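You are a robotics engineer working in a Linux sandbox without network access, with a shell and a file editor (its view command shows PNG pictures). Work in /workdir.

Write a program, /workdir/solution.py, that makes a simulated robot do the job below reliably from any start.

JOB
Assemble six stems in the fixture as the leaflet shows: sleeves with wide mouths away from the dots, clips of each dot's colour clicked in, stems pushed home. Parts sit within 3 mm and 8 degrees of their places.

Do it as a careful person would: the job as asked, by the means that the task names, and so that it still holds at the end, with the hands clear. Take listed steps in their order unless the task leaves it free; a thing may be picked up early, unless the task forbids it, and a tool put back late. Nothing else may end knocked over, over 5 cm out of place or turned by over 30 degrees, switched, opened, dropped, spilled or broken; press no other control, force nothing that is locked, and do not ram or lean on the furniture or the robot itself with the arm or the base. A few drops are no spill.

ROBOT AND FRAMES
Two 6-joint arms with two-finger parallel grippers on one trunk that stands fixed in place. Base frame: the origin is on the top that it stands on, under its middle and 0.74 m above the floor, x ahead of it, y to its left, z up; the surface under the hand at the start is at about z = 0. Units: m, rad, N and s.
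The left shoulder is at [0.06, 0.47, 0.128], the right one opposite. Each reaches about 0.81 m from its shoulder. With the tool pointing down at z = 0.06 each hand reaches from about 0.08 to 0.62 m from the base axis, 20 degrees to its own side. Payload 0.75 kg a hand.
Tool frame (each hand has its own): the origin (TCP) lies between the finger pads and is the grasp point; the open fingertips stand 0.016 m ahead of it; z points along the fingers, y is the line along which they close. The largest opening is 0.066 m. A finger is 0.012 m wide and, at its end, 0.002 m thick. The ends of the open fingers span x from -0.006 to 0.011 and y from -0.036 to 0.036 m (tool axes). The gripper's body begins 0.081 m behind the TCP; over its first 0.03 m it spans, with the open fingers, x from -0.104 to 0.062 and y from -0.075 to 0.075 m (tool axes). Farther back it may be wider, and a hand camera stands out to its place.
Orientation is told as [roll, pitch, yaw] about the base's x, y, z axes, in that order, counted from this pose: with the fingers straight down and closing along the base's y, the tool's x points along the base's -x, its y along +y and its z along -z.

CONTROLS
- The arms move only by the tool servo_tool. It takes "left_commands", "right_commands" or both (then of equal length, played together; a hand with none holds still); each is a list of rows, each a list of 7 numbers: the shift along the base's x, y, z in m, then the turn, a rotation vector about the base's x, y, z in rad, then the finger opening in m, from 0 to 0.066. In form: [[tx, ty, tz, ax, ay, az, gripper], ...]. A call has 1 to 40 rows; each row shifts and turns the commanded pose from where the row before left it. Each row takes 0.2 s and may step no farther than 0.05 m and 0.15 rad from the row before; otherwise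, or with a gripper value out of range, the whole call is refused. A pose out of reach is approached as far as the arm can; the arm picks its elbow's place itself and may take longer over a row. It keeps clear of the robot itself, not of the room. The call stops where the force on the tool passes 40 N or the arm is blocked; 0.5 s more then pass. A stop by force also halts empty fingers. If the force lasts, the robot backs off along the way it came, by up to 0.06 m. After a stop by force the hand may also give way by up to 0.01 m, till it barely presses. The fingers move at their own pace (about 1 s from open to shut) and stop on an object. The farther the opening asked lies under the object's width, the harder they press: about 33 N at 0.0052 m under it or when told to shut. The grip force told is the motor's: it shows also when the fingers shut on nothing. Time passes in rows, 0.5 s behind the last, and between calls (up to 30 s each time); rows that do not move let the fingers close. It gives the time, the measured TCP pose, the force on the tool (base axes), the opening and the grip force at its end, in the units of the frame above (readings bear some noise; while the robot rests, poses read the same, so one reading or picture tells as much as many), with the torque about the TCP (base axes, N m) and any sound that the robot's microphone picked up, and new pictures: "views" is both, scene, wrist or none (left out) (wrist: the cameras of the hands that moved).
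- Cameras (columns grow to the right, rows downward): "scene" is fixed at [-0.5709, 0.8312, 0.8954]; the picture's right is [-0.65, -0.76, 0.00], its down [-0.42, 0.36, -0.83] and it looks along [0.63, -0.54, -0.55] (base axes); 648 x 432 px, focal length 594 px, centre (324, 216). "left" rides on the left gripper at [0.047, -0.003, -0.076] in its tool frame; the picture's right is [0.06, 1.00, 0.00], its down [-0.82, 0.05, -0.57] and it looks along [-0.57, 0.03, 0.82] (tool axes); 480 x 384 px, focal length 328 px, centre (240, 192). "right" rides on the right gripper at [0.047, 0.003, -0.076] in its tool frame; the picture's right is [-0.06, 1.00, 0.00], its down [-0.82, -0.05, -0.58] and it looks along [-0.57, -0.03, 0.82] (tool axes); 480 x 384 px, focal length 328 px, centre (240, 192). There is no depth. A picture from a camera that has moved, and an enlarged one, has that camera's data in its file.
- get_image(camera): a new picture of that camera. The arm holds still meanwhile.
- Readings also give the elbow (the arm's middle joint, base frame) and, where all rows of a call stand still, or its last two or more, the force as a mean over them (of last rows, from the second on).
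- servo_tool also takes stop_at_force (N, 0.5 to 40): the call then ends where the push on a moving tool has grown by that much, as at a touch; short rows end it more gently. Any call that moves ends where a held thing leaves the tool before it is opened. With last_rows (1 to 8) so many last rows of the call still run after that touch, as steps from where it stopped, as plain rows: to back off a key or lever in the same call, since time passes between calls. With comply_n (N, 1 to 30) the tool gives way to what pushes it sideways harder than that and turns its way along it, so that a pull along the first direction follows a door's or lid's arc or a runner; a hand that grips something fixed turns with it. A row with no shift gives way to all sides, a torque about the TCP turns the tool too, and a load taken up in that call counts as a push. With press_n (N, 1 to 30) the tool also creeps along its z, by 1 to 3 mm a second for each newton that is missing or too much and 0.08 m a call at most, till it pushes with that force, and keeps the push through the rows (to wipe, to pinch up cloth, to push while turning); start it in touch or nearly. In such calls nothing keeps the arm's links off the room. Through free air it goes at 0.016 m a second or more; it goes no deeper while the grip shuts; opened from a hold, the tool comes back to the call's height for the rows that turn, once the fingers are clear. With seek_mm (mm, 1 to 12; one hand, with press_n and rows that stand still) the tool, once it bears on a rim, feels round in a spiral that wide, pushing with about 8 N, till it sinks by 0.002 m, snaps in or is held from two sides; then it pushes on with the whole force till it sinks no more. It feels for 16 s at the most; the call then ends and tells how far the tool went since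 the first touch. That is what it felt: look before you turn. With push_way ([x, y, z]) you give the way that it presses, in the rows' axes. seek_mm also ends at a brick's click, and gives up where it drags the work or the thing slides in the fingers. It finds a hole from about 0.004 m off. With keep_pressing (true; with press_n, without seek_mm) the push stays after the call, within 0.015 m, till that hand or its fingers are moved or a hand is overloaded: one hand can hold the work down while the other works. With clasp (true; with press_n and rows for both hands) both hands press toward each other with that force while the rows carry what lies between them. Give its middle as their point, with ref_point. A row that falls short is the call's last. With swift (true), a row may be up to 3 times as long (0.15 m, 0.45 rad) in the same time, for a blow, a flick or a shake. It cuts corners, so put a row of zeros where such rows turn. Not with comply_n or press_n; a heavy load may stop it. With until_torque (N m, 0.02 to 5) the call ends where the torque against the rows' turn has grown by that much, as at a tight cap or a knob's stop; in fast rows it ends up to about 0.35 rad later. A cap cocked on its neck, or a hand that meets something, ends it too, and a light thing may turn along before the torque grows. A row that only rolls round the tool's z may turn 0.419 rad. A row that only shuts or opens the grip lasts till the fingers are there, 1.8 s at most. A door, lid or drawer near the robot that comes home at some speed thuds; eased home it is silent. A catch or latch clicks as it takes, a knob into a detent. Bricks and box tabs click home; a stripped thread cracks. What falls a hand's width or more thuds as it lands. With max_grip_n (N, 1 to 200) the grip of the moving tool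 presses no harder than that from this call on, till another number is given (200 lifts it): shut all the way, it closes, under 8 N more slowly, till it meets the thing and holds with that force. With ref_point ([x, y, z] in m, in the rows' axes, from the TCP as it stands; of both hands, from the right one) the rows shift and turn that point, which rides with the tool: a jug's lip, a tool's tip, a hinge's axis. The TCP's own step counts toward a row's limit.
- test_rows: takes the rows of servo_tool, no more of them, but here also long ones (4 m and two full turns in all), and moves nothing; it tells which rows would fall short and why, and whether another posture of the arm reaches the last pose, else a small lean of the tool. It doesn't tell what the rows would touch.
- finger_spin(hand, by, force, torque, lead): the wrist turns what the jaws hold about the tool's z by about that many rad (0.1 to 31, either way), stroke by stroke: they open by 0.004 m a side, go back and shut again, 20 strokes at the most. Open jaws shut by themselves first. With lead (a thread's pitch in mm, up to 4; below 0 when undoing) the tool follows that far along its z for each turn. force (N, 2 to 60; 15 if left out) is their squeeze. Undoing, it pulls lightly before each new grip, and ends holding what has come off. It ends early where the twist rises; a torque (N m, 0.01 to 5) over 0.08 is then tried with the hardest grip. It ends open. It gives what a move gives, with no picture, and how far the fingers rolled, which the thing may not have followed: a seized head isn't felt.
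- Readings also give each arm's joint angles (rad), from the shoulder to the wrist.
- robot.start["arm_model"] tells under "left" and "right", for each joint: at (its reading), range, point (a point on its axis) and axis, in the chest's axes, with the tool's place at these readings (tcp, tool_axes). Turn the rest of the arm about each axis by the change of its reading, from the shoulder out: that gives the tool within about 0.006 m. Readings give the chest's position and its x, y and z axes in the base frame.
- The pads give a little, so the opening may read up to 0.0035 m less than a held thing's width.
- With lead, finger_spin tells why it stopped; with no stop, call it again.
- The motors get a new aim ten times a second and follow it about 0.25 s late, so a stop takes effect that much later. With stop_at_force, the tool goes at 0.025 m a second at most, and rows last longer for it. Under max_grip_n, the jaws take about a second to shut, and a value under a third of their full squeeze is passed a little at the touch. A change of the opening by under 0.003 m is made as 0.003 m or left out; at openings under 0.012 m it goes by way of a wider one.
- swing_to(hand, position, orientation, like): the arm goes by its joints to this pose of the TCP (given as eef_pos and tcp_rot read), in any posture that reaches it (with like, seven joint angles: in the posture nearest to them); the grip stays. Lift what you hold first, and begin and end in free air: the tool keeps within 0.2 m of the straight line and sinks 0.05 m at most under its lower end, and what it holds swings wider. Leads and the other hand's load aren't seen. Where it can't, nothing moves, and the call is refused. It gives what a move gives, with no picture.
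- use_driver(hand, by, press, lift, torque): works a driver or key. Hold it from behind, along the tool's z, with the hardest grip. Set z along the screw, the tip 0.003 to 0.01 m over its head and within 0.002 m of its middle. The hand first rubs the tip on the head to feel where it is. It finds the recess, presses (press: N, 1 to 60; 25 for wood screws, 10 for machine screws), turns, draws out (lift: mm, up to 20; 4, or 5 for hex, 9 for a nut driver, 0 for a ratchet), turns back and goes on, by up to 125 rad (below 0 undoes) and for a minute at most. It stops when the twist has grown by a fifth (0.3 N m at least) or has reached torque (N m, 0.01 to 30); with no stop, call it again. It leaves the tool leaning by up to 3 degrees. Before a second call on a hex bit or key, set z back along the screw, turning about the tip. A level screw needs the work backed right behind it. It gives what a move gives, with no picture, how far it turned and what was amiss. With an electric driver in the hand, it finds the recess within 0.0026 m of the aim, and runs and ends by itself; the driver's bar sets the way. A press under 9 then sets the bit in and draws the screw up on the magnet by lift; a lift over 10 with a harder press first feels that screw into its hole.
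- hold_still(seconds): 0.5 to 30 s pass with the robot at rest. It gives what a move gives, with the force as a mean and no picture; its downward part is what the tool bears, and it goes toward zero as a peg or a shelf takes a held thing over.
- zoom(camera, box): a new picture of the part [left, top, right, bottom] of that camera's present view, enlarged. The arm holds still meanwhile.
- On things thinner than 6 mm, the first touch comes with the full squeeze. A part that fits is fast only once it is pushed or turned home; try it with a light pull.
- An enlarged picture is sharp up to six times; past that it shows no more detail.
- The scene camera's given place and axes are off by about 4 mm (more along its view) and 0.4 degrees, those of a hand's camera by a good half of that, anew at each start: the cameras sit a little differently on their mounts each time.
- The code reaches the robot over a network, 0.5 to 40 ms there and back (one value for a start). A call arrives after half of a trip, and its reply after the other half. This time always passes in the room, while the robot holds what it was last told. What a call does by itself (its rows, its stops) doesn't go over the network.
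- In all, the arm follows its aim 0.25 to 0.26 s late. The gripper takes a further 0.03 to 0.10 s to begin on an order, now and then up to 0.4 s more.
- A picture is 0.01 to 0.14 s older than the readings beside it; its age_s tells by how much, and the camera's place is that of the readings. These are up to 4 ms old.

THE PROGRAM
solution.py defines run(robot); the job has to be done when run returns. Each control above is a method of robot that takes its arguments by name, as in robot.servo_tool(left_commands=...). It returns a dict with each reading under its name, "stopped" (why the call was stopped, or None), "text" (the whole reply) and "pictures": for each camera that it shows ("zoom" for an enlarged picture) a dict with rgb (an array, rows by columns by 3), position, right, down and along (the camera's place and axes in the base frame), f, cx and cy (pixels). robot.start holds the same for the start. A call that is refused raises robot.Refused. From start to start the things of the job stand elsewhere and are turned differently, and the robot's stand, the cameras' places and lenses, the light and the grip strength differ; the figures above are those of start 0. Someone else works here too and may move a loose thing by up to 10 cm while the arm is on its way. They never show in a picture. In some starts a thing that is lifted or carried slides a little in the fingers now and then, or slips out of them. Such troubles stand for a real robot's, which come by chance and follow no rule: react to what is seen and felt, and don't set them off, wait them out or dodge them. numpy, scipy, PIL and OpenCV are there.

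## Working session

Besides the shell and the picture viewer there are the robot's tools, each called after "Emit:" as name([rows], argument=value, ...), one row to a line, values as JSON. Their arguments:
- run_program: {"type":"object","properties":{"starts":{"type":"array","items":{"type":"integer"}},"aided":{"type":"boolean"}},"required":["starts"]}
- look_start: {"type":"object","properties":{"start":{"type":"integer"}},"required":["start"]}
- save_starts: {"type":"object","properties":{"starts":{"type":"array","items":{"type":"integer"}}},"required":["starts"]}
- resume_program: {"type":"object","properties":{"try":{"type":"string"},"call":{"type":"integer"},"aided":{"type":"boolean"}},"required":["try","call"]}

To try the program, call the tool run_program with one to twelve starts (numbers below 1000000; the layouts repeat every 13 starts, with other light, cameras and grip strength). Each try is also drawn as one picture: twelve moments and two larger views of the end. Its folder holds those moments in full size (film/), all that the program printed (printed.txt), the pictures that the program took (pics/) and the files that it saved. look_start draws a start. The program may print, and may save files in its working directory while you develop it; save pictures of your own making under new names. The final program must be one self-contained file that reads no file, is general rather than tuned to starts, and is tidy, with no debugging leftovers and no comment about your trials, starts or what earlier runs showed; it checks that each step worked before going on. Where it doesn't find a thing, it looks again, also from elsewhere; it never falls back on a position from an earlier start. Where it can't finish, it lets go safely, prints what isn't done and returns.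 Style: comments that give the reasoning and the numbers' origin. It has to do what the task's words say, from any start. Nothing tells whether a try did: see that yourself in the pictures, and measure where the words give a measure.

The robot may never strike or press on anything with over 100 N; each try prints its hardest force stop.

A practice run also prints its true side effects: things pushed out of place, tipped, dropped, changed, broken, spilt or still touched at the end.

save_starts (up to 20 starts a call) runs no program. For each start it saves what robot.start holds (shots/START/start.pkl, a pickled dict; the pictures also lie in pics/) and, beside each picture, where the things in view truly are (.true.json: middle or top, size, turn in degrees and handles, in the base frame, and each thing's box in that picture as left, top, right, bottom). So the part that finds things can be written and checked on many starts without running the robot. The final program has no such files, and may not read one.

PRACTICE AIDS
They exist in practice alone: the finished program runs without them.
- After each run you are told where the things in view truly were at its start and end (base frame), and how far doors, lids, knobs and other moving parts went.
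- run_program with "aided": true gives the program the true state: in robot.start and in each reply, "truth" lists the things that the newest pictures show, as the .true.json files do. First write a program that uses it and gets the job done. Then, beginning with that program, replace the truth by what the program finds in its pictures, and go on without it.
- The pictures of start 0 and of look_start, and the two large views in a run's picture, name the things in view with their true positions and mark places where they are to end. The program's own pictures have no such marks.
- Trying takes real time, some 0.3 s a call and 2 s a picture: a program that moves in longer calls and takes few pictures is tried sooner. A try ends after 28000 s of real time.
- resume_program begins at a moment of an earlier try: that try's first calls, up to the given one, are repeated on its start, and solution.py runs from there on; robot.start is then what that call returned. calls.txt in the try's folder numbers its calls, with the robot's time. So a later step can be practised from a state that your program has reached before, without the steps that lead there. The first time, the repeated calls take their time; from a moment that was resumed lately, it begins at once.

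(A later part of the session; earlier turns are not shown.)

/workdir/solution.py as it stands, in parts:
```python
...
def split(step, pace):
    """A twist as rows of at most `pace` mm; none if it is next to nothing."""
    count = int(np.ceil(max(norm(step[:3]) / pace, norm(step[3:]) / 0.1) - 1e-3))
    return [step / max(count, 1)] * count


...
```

Emit:
run_program(starts=[512,513,514,515,516,517,518,519,520,521,522,523])

```text
start 512: the program ran to its end; ended at 1245 s after 875 calls; force stops 0; side effects: none; picture: runs/089_start512/film.png
truly, at the start (base frame, m): large grey sleeve middle [0.366, -0.23, 0.013], turned -104.0 degrees; thick orange stem middle [0.153, 0.221, 0.006], turned -61.0 degrees; large grey sleeve middle [0.311, -0.489, 0.013], turned 24.0 degrees; thick orange stem middle [0.271, 0.249, 0.006], turned -100.0 degrees; large grey sleeve middle [0.263, -0.361, 0.013], turned 73.0 degrees; thick orange stem middle [0.551, 0.349, 0.006], turned 43.0 degrees; large grey sleeve middle [0.333, -0.357, 0.013], turned -93.0 degrees; thick orange stem middle [0.335, 0.223, 0.006], turned -96.0 degrees; large grey sleeve middle [0.458, -0.407, 0.013], turned 95.0 degrees; thick orange stem middle [0.391, 0.304, 0.006], turned -87.0 degrees; large grey sleeve middle [0.497, -0.279, 0.013], turned 176.0 degrees; thick orange stem middle [0.43, 0.306, 0.006], turned -90.0 degrees; red clip middle [0.187, -0.164, 0.02], turned -100.0 degrees; blue clip middle [0.173, -0.239, 0.02], turned -100.0 degrees; green clip middle [0.16, -0.314, 0.02], turned -100.0 degrees; blue clip middle [0.167, -0.276, 0.02], turned -100.0 degrees
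truly, at the end (base frame, m): large grey sleeve middle [0.435, 0.001, 0.043], turned -90.0 degrees; thick orange stem middle [0.435, -0.031, 0.04], turned -90.0 degrees; large grey sleeve middle [0.195, 0.001, 0.043], turned -90.0 degrees; thick orange stem middle [0.195, -0.031, 0.04], turned -90.0 degrees; large grey sleeve middle [0.244, 0.001, 0.043], turned -90.0 degrees; thick orange stem middle [0.388, -0.032, 0.04], turned -90.0 degrees; large grey sleeve middle [0.34, 0.001, 0.043], turned -90.0 degrees; thick orange stem middle [0.338, -0.031, 0.04], turned -90.0 degrees; large grey sleeve middle [0.387, 0.001, 0.043], turned -90.0 degrees; thick orange stem middle [0.291, -0.031, 0.04], turned -90.0 degrees; large grey sleeve middle [0.291, 0.001, 0.043], turned -90.0 degrees; thick orange stem middle [0.244, -0.031, 0.04], turned -90.0 degrees; red clip middle [0.195, -0.002, 0.055], turned -91.0 degrees; blue clip middle [0.34, -0.002, 0.055], turned -91.0 degrees; green clip middle [0.387, -0.002, 0.055], turned -88.0 degrees; blue clip middle [0.244, -0.002, 0.055], turned -91.0 degrees
Bay 5: the sleeve does not sit in its cradle.
Bay 5: the stem is stuck.
All six stems are assembled.

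start 513: the program ran to its end; ended at 1335 s after 927 calls; force stops 0; side effects: none; picture: runs/089_start513/film.png
truly, at the start (base frame, m): large grey sleeve middle [0.097, -0.259, 0.013], turned -104.0 degrees; thick orange stem middle [0.121, 0.318, 0.006], turned -147.0 degrees; large grey sleeve middle [0.241, -0.484, 0.013], turned 41.0 degrees; thick orange stem middle [0.143, 0.177, 0.006], turned 8.0 degrees; large grey sleeve middle [0.084, -0.012, 0.013], turned -95.0 degrees; thick orange stem middle [0.29, 0.297, 0.006], turned -91.0 degrees; large grey sleeve middle [0.327, -0.377, 0.013], turned 5.0 degrees; thick orange stem middle [0.34, 0.246, 0.006], turned -83.0 degrees; large grey sleeve middle [0.6, -0.349, 0.013], turned 52.0 degrees; thick orange stem middle [0.385, 0.297, 0.006], turned -89.0 degrees; large grey sleeve middle [0.419, -0.268, 0.013], turned 85.0 degrees; thick orange stem middle [0.453, 0.243, 0.006], turned -90.0 degrees; clip board middle [0.215, -0.249, 0.008], turned -88.0 degrees; cordless inspection lamp middle [0.051, 0.739, 0.238], turned -145.0 degrees
truly, at the end (base frame, m): large grey sleeve middle [0.435, 0.001, 0.043], turned -90.0 degrees; thick orange stem middle [0.435, -0.032, 0.04], turned -90.0 degrees; large grey sleeve middle [0.292, 0.001, 0.043], turned -90.0 degrees; thick orange stem middle [0.387, -0.032, 0.04], turned -90.0 degrees; large grey sleeve middle [0.196, 0.001, 0.043], turned -90.0 degrees; thick orange stem middle [0.339, -0.031, 0.04], turned -90.0 degrees; large grey sleeve middle [0.387, 0.001, 0.043], turned -90.0 degrees; thick orange stem middle [0.291, -0.031, 0.04], turned -90.0 degrees; large grey sleeve middle [0.244, 0.001, 0.043],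 turned -90.0 degrees; thick orange stem middle [0.244, -0.031, 0.04], turned -90.0 degrees; large grey sleeve middle [0.34, 0.001, 0.043], turned -90.0 degrees; thick orange stem middle [0.196, -0.031, 0.04], turned -90.0 degrees; red clip middle [0.196, -0.002, 0.055], turned -90.0 degrees; green clip middle [0.387, -0.002, 0.055], turned -91.0 degrees; blue clip middle [0.244, -0.002, 0.055], turned -91.0 degrees; red clip middle [0.435, -0.002, 0.055], turned -91.0 degrees
Bay 6: the clip has not clicked in.
Bay 6: the fingers did not close on the red clip.
Bay 4: the stem is stuck.
All six stems are assembled.

start 514: the program ran to its end; ended at 1223 s after 850 calls; force stops 0; side effects: none; picture: runs/089_start514/film.png
truly, at the start (base frame, m): large grey sleeve middle [0.34, -0.191, 0.013], turned -87.0 degrees; thick orange stem middle [0.214, 0.333, 0.006], turned -96.0 degrees; large grey sleeve middle [0.303, -0.414, 0.013], turned 54.0 degrees; thick orange stem middle [0.147, 0.191, 0.006], turned -97.0 degrees; large grey sleeve middle [0.426, -0.428, 0.013], turned 1.0 degrees; thick orange stem middle [0.291, 0.358, 0.006], turned -86.0 degrees; large grey sleeve middle [-0.004, -0.236, 0.013], turned 74.0 degrees; thick orange stem middle [0.34, 0.399, 0.006], turned -94.0 degrees; large grey sleeve middle [0.432, -0.166, 0.013], turned -64.0 degrees; thick orange stem middle [0.385, 0.297, 0.006], turned -89.0 degrees; large grey sleeve middle [0.473, -0.281, 0.013], turned -168.0 degrees; thick orange stem middle [0.489, 0.413, 0.006], turned -91.0 degrees; clip board middle [0.201, -0.3, 0.008], turned -96.0 degrees; cordless inspection lamp middle [0.05, 0.739, 0.238], turned -145.0 degrees; cordless inspection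 lamp switch middle [0.053, 0.654, 0.032], slid to -0.0 (shut 0.0, open 0.002)
truly, at the end (base frame, m): large grey sleeve middle [0.386, 0.001, 0.043], turned -90.0 degrees; thick orange stem middle [0.435, -0.031, 0.04], turned -90.0 degrees; large grey sleeve middle [0.292, 0.001, 0.043], turned -90.0 degrees; thick orange stem middle [0.196, -0.031, 0.04], turned -90.0 degrees; large grey sleeve middle [0.244, 0.001, 0.043], turned -90.0 degrees; thick orange stem middle [0.339, -0.031, 0.04], turned -90.0 degrees; large grey sleeve middle [0.436, 0.001, 0.043], turned -90.0 degrees; thick orange stem middle [0.292, -0.031, 0.04], turned -90.0 degrees; large grey sleeve middle [0.195, 0.001, 0.043], turned -90.0 degrees; thick orange stem middle [0.387, -0.031, 0.04], turned -90.0 degrees; large grey sleeve middle [0.34, 0.001, 0.043], turned -90.0 degrees; thick orange stem middle [0.244, -0.031, 0.04], turned -90.0 degrees; red clip middle [0.436, -0.002, 0.055], turned -91.0 degrees; blue clip middle [0.244, -0.002, 0.055], turned -87.0 degrees; red clip middle [0.195, -0.002, 0.055], turned -91.0 degrees; clip board middle [0.201, -0.3, 0.008], turned -96.0 degrees
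truly, parts that move: cordless inspection lamp switch slides from 0 (shut) to 2 (open) mm: -0 at the start, -0 to -0 on the way, -0 at the end
Bay 5: the stem is stuck.
All six stems are assembled.

start 515: the program ran to its end; ended at 1165 s after 794 calls; force stops 0; side effects: none; picture: runs/089_start515/film.png
truly, at the start (base frame, m): large grey sleeve middle [0.124, -0.052, 0.013], turned -92.0 degrees; thick orange stem middle [0.063, 0.259, 0.006], turned 161.0 degrees; large grey sleeve middle [0.513, -0.407, 0.013], turned 169.0 degrees; thick orange stem middle [0.483, 0.341, 0.006], turned 94.0 degrees; large grey sleeve middle [0.233, -0.137, 0.013], turned 1.0 degrees; thick orange stem middle [0.258, 0.307, 0.006], turned 86.0 degrees; large grey sleeve middle [0.412, -0.296, 0.013], turned -10.0 degrees; thick orange stem middle [0.352, 0.381, 0.006], turned -80.0 degrees; large grey sleeve middle [0.365, -0.172, 0.013], turned 132.0 degrees; thick orange stem middle [0.242, 0.121, 0.006], turned -167.0 degrees; large grey sleeve middle [-0.014, -0.213, 0.013], turned -111.0 degrees; thick orange stem middle [0.421, 0.289, 0.006], turned -90.0 degrees; clip board middle [0.211, -0.293, 0.008], turned -87.0 degrees; cordless inspection lamp middle [0.05, 0.739, 0.238], turned -145.0 degrees
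truly, at the end (base frame, m): large grey sleeve middle [0.243, 0.001, 0.043], turned -90.0 degrees; thick orange stem middle [0.435, -0.031, 0.04], turned -90.0 degrees; large grey sleeve middle [0.34, 0.001, 0.043], turned -90.0 degrees; thick orange stem middle [0.243, -0.031, 0.04], turned -90.0 degrees; large grey sleeve middle [0.194, 0.001, 0.043], turned -90.0 degrees; thick orange stem middle [0.387, -0.031, 0.04], turned -90.0 degrees; large grey sleeve middle [0.292, 0.001, 0.043], turned -90.0 degrees; thick orange stem middle [0.292, -0.031, 0.04], turned -90.0 degrees; large grey sleeve middle [0.388, 0.001, 0.043], turned -90.0 degrees; thick orange stem middle [0.194, -0.031, 0.04], turned -90.0 degrees; large grey sleeve middle [0.435, 0.001, 0.043], turned -90.0 degrees; thick orange stem middle [0.34, -0.031, 0.04], turned -90.0 degrees; red clip middle [0.435, -0.002, 0.055], turned -91.0 degrees; blue clip middle [0.34, -0.002, 0.055], turned -89.0 degrees; blue clip middle [0.243, -0.002, 0.055], turned -89.0 degrees; red clip middle [0.194, -0.002, 0.055], turned -90.0 degrees
All six stems are assembled.

start 516: the program ran to its end; ended at 1127 s after 779 calls; force stops 0; side effects: none; picture: runs/089_start516/film.png
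truly, at the start (base frame, m): large grey sleeve middle [0.327, -0.224, 0.013], turned -85.0 degrees; thick orange stem middle [0.268, 0.287, 0.006], turned -93.0 degrees; large grey sleeve middle [0.479, -0.308, 0.013], turned 93.0 degrees; thick orange stem middle [0.078, 0.176, 0.006], turned -110.0 degrees; large grey sleeve middle [0.433, -0.175, 0.013], turned 3.0 degrees; thick orange stem middle [0.338, 0.295, 0.006], turned -75.0 degrees; large grey sleeve middle [0.069, -0.139, 0.013], turned -172.0 degrees; thick orange stem middle [0.287, 0.117, 0.006], turned -169.0 degrees; large grey sleeve middle [0.581, -0.301, 0.013], turned -158.0 degrees; thick orange stem middle [0.457, 0.25, 0.006], turned -83.0 degrees; large grey sleeve middle [0.493, -0.45, 0.013], turned -60.0 degrees; thick orange stem middle [0.564, 0.396, 0.006], turned -67.0 degrees; red clip middle [0.255, -0.173, 0.02], turned -93.0 degrees; blue clip middle [0.251, -0.249, 0.02], turned -93.0 degrees; green clip middle [0.247, -0.325, 0.02], turned -93.0 degrees; green clip middle [0.245, -0.363, 0.02], turned -93.0 degrees
truly, at the end (base frame, m): large grey sleeve middle [0.485, 0.001, 0.043], turned -90.0 degrees; thick orange stem middle [0.293, -0.031, 0.04], turned -90.0 degrees; large grey sleeve middle [0.438, 0.001, 0.043], turned -90.0 degrees; thick orange stem middle [0.484, -0.031, 0.04], turned -90.0 degrees; large grey sleeve middle [0.39, 0.001, 0.043], turned -90.0 degrees; thick orange stem middle [0.437, -0.031, 0.04], turned -90.0 degrees; large grey sleeve middle [0.245, 0.001, 0.043], turned -90.0 degrees; thick orange stem middle [0.245, -0.031, 0.04], turned -90.0 degrees; large grey sleeve middle [0.293, 0.001, 0.043], turned -90.0 degrees; thick orange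 stem middle [0.39, -0.031, 0.04], turned -90.0 degrees; large grey sleeve middle [0.342, 0.001, 0.043], turned -90.0 degrees; thick orange stem middle [0.341, -0.031, 0.04], turned -90.0 degrees; red clip middle [0.245, -0.002, 0.055], turned -90.0 degrees; blue clip middle [0.39, -0.002, 0.055], turned -91.0 degrees; green clip middle [0.342, -0.002, 0.055], turned -87.0 degrees; blue clip middle [0.293, -0.002, 0.055], turned -91.0 degrees
All six stems are assembled.

start 517: the program ran to its end; ended at 1237 s after 849 calls; force stops 0; side effects: none; picture: runs/089_start517/film.png
truly, at the start (base frame, m): large grey sleeve middle [0.437, -0.165, 0.013], turned 161.0 degrees; thick orange stem middle [0.165, 0.209, 0.006], turned -171.0 degrees; large grey sleeve middle [0.443, -0.481, 0.013], turned 164.0 degrees; thick orange stem middle [0.18, 0.32, 0.006], turned -170.0 degrees; large grey sleeve middle [0.578, -0.33, 0.013], turned 145.0 degrees; thick orange stem middle [0.352, 0.216, 0.006], turned -88.0 degrees; large grey sleeve middle [0.332, -0.372, 0.013], turned -22.0 degrees; thick orange stem middle [0.61, 0.337, 0.006], turned -61.0 degrees; large grey sleeve middle [0.378, -0.253, 0.013], turned -3.0 degrees; thick orange stem middle [0.425, 0.277, 0.006], turned -79.0 degrees; large grey sleeve middle [0.259, -0.463, 0.013], turned -7.0 degrees; thick orange stem middle [0.491, 0.271, 0.006], turned -87.0 degrees; red clip middle [0.155, -0.206, 0.02], turned -80.0 degrees; blue clip middle [0.168, -0.281, 0.02], turned -80.0 degrees; blue clip middle [0.175, -0.318, 0.02], turned -80.0 degrees; red clip middle [0.162, -0.244, 0.02], turned -80.0 degrees
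truly, at the end (base frame, m): large grey sleeve middle [0.389, 0.002, 0.043], turned -90.0 degrees; thick orange stem middle [0.438, -0.031, 0.04], turned -90.0 degrees; large grey sleeve middle [0.294, 0.001, 0.043], turned -90.0 degrees; thick orange stem middle [0.486, -0.031, 0.04], turned -90.0 degrees; large grey sleeve middle [0.486, 0.001, 0.043], turned -90.0 degrees; thick orange stem middle [0.389, -0.031, 0.04], turned -90.0 degrees; large grey sleeve middle [0.437, 0.001, 0.043], turned -90.0 degrees; thick orange stem middle [0.341, -0.031, 0.04], turned -90.0 degrees; large grey sleeve middle [0.341, 0.001, 0.043], turned -90.0 degrees; thick orange stem middle [0.246, -0.031, 0.04], turned -90.0 degrees; large grey sleeve middle [0.245, 0.001, 0.043], turned -90.0 degrees; thick orange stem middle [0.293, -0.031, 0.04], turned -90.0 degrees; red clip middle [0.486, -0.002, 0.055], turned -90.0 degrees; blue clip middle [0.294, -0.002, 0.055], turned -90.0 degrees; green clip middle [0.341, -0.002, 0.055], turned -92.0 degrees; blue clip middle [0.389, -0.001, 0.055], turned -90.0 degrees
All six stems are assembled.

start 518: the program ran to its end; ended at 1212 s after 833 calls; force stops 0; side effects: none; picture: runs/089_start518/film.png
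truly, at the start (base frame, m): large grey sleeve middle [0.286, -0.317, 0.013], turned -89.0 degrees; thick orange stem middle [0.12, 0.106, 0.006], turned -109.0 degrees; large grey sleeve middle [0.424, -0.494, 0.013], turned 14.0 degrees; thick orange stem middle [0.139, 0.348, 0.006], turned -1.0 degrees; large grey sleeve middle [0.314, -0.17, 0.013], turned 106.0 degrees; thick orange stem middle [0.298, 0.337, 0.006], turned -89.0 degrees; large grey sleeve middle [0.412, -0.265, 0.013], turned -111.0 degrees; thick orange stem middle [0.376, 0.203, 0.006], turned -83.0 degrees; large grey sleeve middle [0.112, -0.124, 0.013], turned -170.0 degrees; thick orange stem middle [0.489, 0.347, 0.006], turned -96.0 degrees; large grey sleeve middle [0.538, -0.355, 0.013], turned -140.0 degrees; thick orange stem middle [0.439, 0.307, 0.006], turned -91.0 degrees; red clip middle [0.201, -0.223, 0.02], turned -89.0 degrees; clip board middle [0.202, -0.318, 0.008], turned -89.0 degrees; leaflet middle [0.578, -0.013, 0.133], turned -91.0 degrees
truly, at the end (base frame, m): large grey sleeve middle [0.292, 0.001, 0.043], turned -90.0 degrees; thick orange stem middle [0.196, -0.031, 0.04], turned -90.0 degrees; large grey sleeve middle [0.244, 0.001, 0.043], turned -90.0 degrees; thick orange stem middle [0.436, -0.031, 0.04], turned -90.0 degrees; large grey sleeve middle [0.387, 0.001, 0.043], turned -90.0 degrees; thick orange stem middle [0.244, -0.031, 0.04], turned -90.0 degrees; large grey sleeve middle [0.34, 0.001, 0.043], turned -90.0 degrees; thick orange stem middle [0.292, -0.031, 0.04], turned -90.0 degrees; large grey sleeve middle [0.196, 0.001, 0.043], turned -90.0 degrees; thick orange stem middle [0.386, -0.031, 0.04], turned -90.0 degrees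; large grey sleeve middle [0.435, 0.001, 0.043], turned -90.0 degrees; thick orange stem middle [0.34, -0.031, 0.04], turned -90.0 degrees; red clip middle [0.435, -0.002, 0.055], turned -90.0 degrees; blue clip middle [0.34, -0.002, 0.055], turned -91.0 degrees; green clip middle [0.387, -0.002, 0.055], turned -91.0 degrees; blue clip middle [0.244, -0.002, 0.055], turned -91.0 degrees
All six stems are assembled.

start 519: the program ran to its end; ended at 1342 s after 917 calls; force stops 0; side effects: none; picture: runs/089_start519/film.png
truly, at the start (base frame, m): large grey sleeve middle [0.16, 0.09, 0.013], turned 22.0 degrees; thick orange stem middle [0.232, 0.296, 0.006], turned -92.0 degrees; large grey sleeve middle [0.21, -0.442, 0.013], turned -69.0 degrees; thick orange stem middle [0.286, 0.333, 0.006], turned -87.0 degrees; large grey sleeve middle [0.442, -0.167, 0.013], turned 39.0 degrees; thick orange stem middle [0.131, 0.272, 0.006], turned -109.0 degrees; large grey sleeve middle [0.382, -0.389, 0.013], turned 80.0 degrees; thick orange stem middle [0.342, 0.347, 0.006], turned -94.0 degrees; large grey sleeve middle [0.515, -0.35, 0.013], turned 2.0 degrees; thick orange stem middle [0.419, 0.236, 0.006], turned -90.0 degrees; large grey sleeve middle [0.479, -0.439, 0.013], turned -148.0 degrees; thick orange stem middle [0.55, 0.423, 0.006], turned -7.0 degrees; cordless inspection lamp middle [0.101, 0.739, 0.238], turned -145.0 degrees; clip board middle [0.146, -0.231, 0.008], turned -73.0 degrees
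truly, at the end (base frame, m): large grey sleeve middle [0.245, 0.001, 0.043], turned -90.0 degrees; thick orange stem middle [0.246, -0.031, 0.04], turned -90.0 degrees; large grey sleeve middle [0.486, 0.001, 0.043], turned -90.0 degrees; thick orange stem middle [0.485, -0.032, 0.04], turned -90.0 degrees; large grey sleeve middle [0.293, 0.001, 0.043], turned -90.0 degrees; thick orange stem middle [0.437, -0.031, 0.04], turned -90.0 degrees; large grey sleeve middle [0.438, 0.001, 0.043], turned -90.0 degrees; thick orange stem middle [0.39, -0.031, 0.04], turned -90.0 degrees; large grey sleeve middle [0.342, 0.001, 0.043], turned -90.0 degrees; thick orange stem middle [0.294, -0.031, 0.04], turned -90.0 degrees; large grey sleeve middle [0.39, 0.001, 0.043], turned -90.0 degrees; thick orange stem middle [0.341, -0.031, 0.04], turned -90.0 degrees; red clip middle [0.245, -0.002, 0.055], turned -91.0 degrees; blue clip middle [0.293, -0.002, 0.055], turned -92.0 degrees; red clip middle [0.486, -0.002, 0.055], turned -91.0 degrees; clip board middle [0.146, -0.231, 0.008], turned -73.0 degrees
Bay 6: the right arm was stopped.
Bay 6: the right arm was stopped.
All six stems are assembled.

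start 520: the program ran to its end; ended at 1217 s after 822 calls; force stops 0; side effects: none; picture: runs/089_start520/film.png
truly, at the start (base frame, m): large grey sleeve middle [0.15, -0.043, 0.013], turned -97.0 degrees; thick orange stem middle [0.12, 0.244, 0.006], turned -117.0 degrees; large grey sleeve middle [0.324, -0.347, 0.013], turned 94.0 degrees; thick orange stem middle [0.29, 0.396, 0.006], turned -93.0 degrees; large grey sleeve middle [0.423, -0.181, 0.013], turned 158.0 degrees; thick orange stem middle [0.339, 0.298, 0.006], turned -86.0 degrees; large grey sleeve middle [0.09, -0.271, 0.013], turned 151.0 degrees; thick orange stem middle [0.388, 0.274, 0.006], turned -94.0 degrees; large grey sleeve middle [0.515, -0.309, 0.013], turned -99.0 degrees; thick orange stem middle [0.432, 0.308, 0.006], turned -90.0 degrees; large grey sleeve middle [0.434, -0.407, 0.013], turned -80.0 degrees; thick orange stem middle [0.557, 0.338, 0.006], turned 38.0 degrees; clip board middle [0.25, -0.259, 0.008], turned -93.0 degrees
truly, at the end (base frame, m): large grey sleeve middle [0.245, 0.001, 0.043], turned -90.0 degrees; thick orange stem middle [0.485, -0.032, 0.04], turned -90.0 degrees; large grey sleeve middle [0.437, 0.001, 0.043], turned -90.0 degrees; thick orange stem middle [0.39, -0.031, 0.04], turned -90.0 degrees; large grey sleeve middle [0.293, 0.001, 0.043], turned -90.0 degrees; thick orange stem middle [0.436, -0.032, 0.04], turned -90.0 degrees; large grey sleeve middle [0.485, 0.001, 0.043], turned -90.0 degrees; thick orange stem middle [0.343, -0.031, 0.04], turned -90.0 degrees; large grey sleeve middle [0.342, 0.001, 0.043], turned -90.0 degrees; thick orange stem middle [0.293, -0.031, 0.04], turned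 -90.0 degrees; large grey sleeve middle [0.389, 0.001, 0.043], turned -90.0 degrees; thick orange stem middle [0.245, -0.031, 0.04], turned -90.0 degrees; red clip middle [0.245, -0.002, 0.055], turned -89.0 degrees; blue clip middle [0.293, -0.002, 0.055], turned -91.0 degrees; green clip middle [0.437, -0.002, 0.055], turned -91.0 degrees; red clip middle [0.485, -0.002, 0.055], turned -91.0 degrees
All six stems are assembled.

start 521: the program ran to its end; ended at 1110 s after 774 calls; force stops 0; side effects: none; picture: runs/089_start521/film.png
truly, at the start (base frame, m): large grey sleeve middle [0.074, -0.227, 0.013], turned -80.0 degrees; thick orange stem middle [0.154, 0.187, 0.006], turned 85.0 degrees; large grey sleeve middle [0.488, -0.247, 0.013], turned 178.0 degrees; thick orange stem middle [0.256, 0.204, 0.006], turned -73.0 degrees; large grey sleeve middle [0.309, -0.311, 0.013], turned 91.0 degrees; thick orange stem middle [0.324, 0.31, 0.006], turned -88.0 degrees; large grey sleeve middle [0.451, -0.364, 0.013], turned -81.0 degrees; thick orange stem middle [0.371, 0.349, 0.006], turned -86.0 degrees; large grey sleeve middle [0.455, -0.139, 0.013], turned -10.0 degrees; thick orange stem middle [0.42, 0.225, 0.006], turned -92.0 degrees; large grey sleeve middle [0.246, -0.498, 0.013], turned -120.0 degrees; thick orange stem middle [0.598, 0.342, 0.006], turned -114.0 degrees; red clip middle [0.242, -0.184, 0.02], turned -92.0 degrees; blue clip middle [0.239, -0.26, 0.02], turned -92.0 degrees; green clip middle [0.236, -0.335, 0.02], turned -92.0 degrees; blue clip middle [0.237, -0.297, 0.02], turned -92.0 degrees
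truly, at the end (base frame, m): large grey sleeve middle [0.486, 0.001, 0.043], turned -90.0 degrees; thick orange stem middle [0.245, -0.031, 0.04], turned -90.0 degrees; large grey sleeve middle [0.341, 0.001, 0.043], turned -90.0 degrees; thick orange stem middle [0.294, -0.031, 0.04], turned -90.0 degrees; large grey sleeve middle [0.438, 0.001, 0.043], turned -90.0 degrees; thick orange stem middle [0.438, -0.031, 0.04], turned -90.0 degrees; large grey sleeve middle [0.389, 0.001, 0.043], turned -90.0 degrees; thick orange stem middle [0.39, -0.031, 0.04], turned -90.0 degrees; large grey sleeve middle [0.246, 0.001, 0.043], turned -90.0 degrees; thick orange stem middle [0.341, -0.031, 0.04], turned -90.0 degrees; large grey sleeve middle [0.294, 0.001, 0.043], turned -90.0 degrees; thick orange stem middle [0.487, -0.031, 0.04], turned -90.0 degrees; red clip middle [0.246, -0.002, 0.055], turned -91.0 degrees; blue clip middle [0.389, -0.002, 0.055], turned -90.0 degrees; green clip middle [0.341, -0.002, 0.055], turned -90.0 degrees; blue clip middle [0.294, -0.002, 0.055], turned -91.0 degrees
All six stems are assembled.

start 522: the program ran to its end; ended at 1424 s after 963 calls; force stops 0; side effects: none; picture: runs/089_start522/film.png
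truly, at the start (base frame, m): large grey sleeve middle [0.073, -0.16, 0.013], turned 55.0 degrees; thick orange stem middle [0.043, 0.183, 0.006], turned -173.0 degrees; large grey sleeve middle [0.438, -0.38, 0.013], turned 99.0 degrees; thick orange stem middle [0.231, 0.299, 0.006], turned -88.0 degrees; large grey sleeve middle [0.361, -0.236, 0.013], turned 166.0 degrees; thick orange stem middle [0.272, 0.311, 0.006], turned -92.0 degrees; large grey sleeve middle [0.269, -0.23, 0.013], turned -86.0 degrees; thick orange stem middle [0.335, 0.272, 0.006], turned -91.0 degrees; large grey sleeve middle [0.3, -0.131, 0.013], turned 11.0 degrees; thick orange stem middle [0.174, 0.379, 0.006], turned -92.0 degrees; large grey sleeve middle [0.307, -0.378, 0.013], turned 96.0 degrees; thick orange stem middle [0.519, 0.357, 0.006], turned 52.0 degrees; red clip middle [0.208, -0.199, 0.02], turned -91.0 degrees; blue clip middle [0.207, -0.275, 0.02], turned -91.0 degrees; green clip middle [0.206, -0.351, 0.02], turned -91.0 degrees; blue clip middle [0.206, -0.313, 0.02], turned -91.0 degrees
truly, at the end (base frame, m): large grey sleeve middle [0.243, 0.001, 0.043], turned -90.0 degrees; thick orange stem middle [0.194, -0.031, 0.04], turned -90.0 degrees; large grey sleeve middle [0.34, 0.001, 0.043], turned -90.0 degrees; thick orange stem middle [0.434, -0.032, 0.04], turned -90.0 degrees; large grey sleeve middle [0.434, 0.001, 0.043], turned -90.0 degrees; thick orange stem middle [0.243, -0.031, 0.04], turned -90.0 degrees; large grey sleeve middle [0.386, 0.001, 0.043], turned -90.0 degrees; thick orange stem middle [0.339, -0.031, 0.04], turned -90.0 degrees; large grey sleeve middle [0.195, 0.001, 0.043], turned -90.0 degrees; thick orange stem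 middle [0.387, -0.031, 0.04], turned -90.0 degrees; large grey sleeve middle [0.291, 0.001, 0.043], turned -90.0 degrees; thick orange stem middle [0.292, -0.031, 0.04], turned -90.0 degrees; red clip middle [0.195, -0.002, 0.055], turned -90.0 degrees; blue clip middle [0.34, -0.002, 0.055], turned -89.0 degrees; green clip middle [0.386, -0.002, 0.055], turned -90.0 degrees; blue clip middle [0.243, -0.002, 0.055], turned -89.0 degrees
Bay 5: the sleeve is caught on the posts.
Bay 5: the sleeve does not sit in its cradle.
Bay 6: the sleeve does not sit in its cradle.
All six stems are assembled.

start 523: the program ran to its end; ended at 1353 s after 904 calls; force stops 0; side effects: none; picture: runs/089_start523/film.png
truly, at the start (base frame, m): large grey sleeve middle [0.507, -0.415, 0.013], turned -106.0 degrees; thick orange stem middle [0.267, 0.216, 0.006], turned -79.0 degrees; large grey sleeve middle [0.286, -0.46, 0.013], turned 99.0 degrees; thick orange stem middle [0.106, 0.294, 0.006], turned -112.0 degrees; large grey sleeve middle [0.368, -0.251, 0.013], turned -110.0 degrees; thick orange stem middle [0.325, 0.276, 0.006], turned -88.0 degrees; large grey sleeve middle [0.409, -0.4, 0.013], turned -53.0 degrees; thick orange stem middle [0.38, 0.224, 0.006], turned -85.0 degrees; large grey sleeve middle [0.638, -0.296, 0.013], turned -16.0 degrees; thick orange stem middle [0.447, 0.332, 0.006], turned -94.0 degrees; large grey sleeve middle [0.444, -0.264, 0.013], turned -91.0 degrees; thick orange stem middle [0.64, 0.338, 0.006], turned -54.0 degrees; cordless inspection lamp middle [0.1, 0.739, 0.238], turned -145.0 degrees; clip board middle [0.147, -0.288, 0.008], turned -70.0 degrees
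truly, at the end (base frame, m): large grey sleeve middle [0.293, 0.001, 0.043], turned -90.0 degrees; thick orange stem middle [0.246, -0.031, 0.04], turned -90.0 degrees; large grey sleeve middle [0.246, 0.001, 0.043], turned -90.0 degrees; thick orange stem middle [0.486, -0.031, 0.04], turned -90.0 degrees; thick orange stem middle [0.39, -0.031, 0.04], turned -90.0 degrees; large grey sleeve middle [0.342, 0.001, 0.043], turned -90.0 degrees; thick orange stem middle [0.438, -0.031, 0.04], turned -90.0 degrees; large grey sleeve middle [0.486, 0.001, 0.043], turned -90.0 degrees; thick orange stem middle [0.294, -0.031, 0.04], turned -90.0 degrees; large grey sleeve middle [0.389, 0.001, 0.043], turned -90.0 degrees; thick orange stem middle [0.341, -0.031, 0.04], turned -90.0 degrees; red clip middle [0.246, -0.002, 0.055], turned -89.0 degrees; blue clip middle [0.293, -0.002, 0.055], turned -91.0 degrees; red clip middle [0.486, -0.002, 0.055], turned -90.0 degrees; clip board middle [0.147, -0.288, 0.008], turned -70.0 degrees; cordless inspection lamp middle [0.1, 0.739, 0.238], turned -145.0 degrees
All six stems are assembled.
```

```bash
cd /workdir && cat > tmp/endsheet2.py <<'E'
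import sys,glob
from PIL import Image, ImageDraw
run=sys.argv[1]; starts=sys.argv[3:]
W,H=320,256
im=Image.new('RGB',(W*6,H*len(starts)))
for i,s in enumerate(starts):
    fs=sorted(glob.glob(f'runs/{run}_start{s}/pics/*_left.png'), key=lambda f:int(f.split('/')[-1].split('_')[0]))[-6:]
    for j,f in enumerate(fs):
        p=Image.open(f).convert('RGB').resize((W,H),Image.LANCZOS)
        ImageDraw.Draw(p).text((4,4),f'{s} {f.split("/")[-1]}',fill=(255,255,0))
        im.paste(p,(j*W,i*H))
im.save(sys.argv[2])
E
python tmp/endsheet2.py 089 tmp/e89a.png 512 513 514 515; python tmp/endsheet2.py 089 tmp/e89b.png 516 517 518 519; python tmp/endsheet2.py 089 tmp/e89c.png 520 521 522 523; ls runs/089_start519 runs/089_start519/film; grep -n "was stopped" -B12 -A6 solution.py | head -80; grep -n -i "block\|stop" runs/089_start519/calls.txt | head -20
```

```text
runs/089_start519:
calls.txt
film
film.png
pics
printed.txt
solution.py

runs/089_start519/film:
00_0s.png
01_43s.png
02_93s.png
03_170s.png
04_235s.png
05_324s.png
06_449s.png
07_619s.png
08_810s.png
09_999s.png
10_1168s.png
11_1342s.png
881-        for i in range(0, len(rows), 40):
882-            before = self.q
883-            reply = self.robot.servo_tool(**{self.side + "_commands": rows[i:i + 40]}, views="none", **options)
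884-            self._note(reply)
885-            self.sounds += str(reply.get("heard") or "")
886-            self.lead -= self.q - before
887-            self.balked = "out of reach" in reply["text"]
888-            if self.balked:
889-                self.lead = np.clip(self.lead, -SLACK, SLACK)
890-            if reply["stopped"]:
891-                self.lead = np.zeros(6)
892-                self.check_grip()
893:                raise Mishap(f"the {self.side} arm was stopped")
894-
895-    def go(self, hand, pace=45.0, touching=False):
896-        """Move by the difference between where the hand is and this pose. A joint that turns
897-        back first gets its dead band on top, or the hand would swerve by several mm. In free
898-        air, what is then still missing is put down to gravity; in touch it is strain, which
899-        the next move takes off again."""
```

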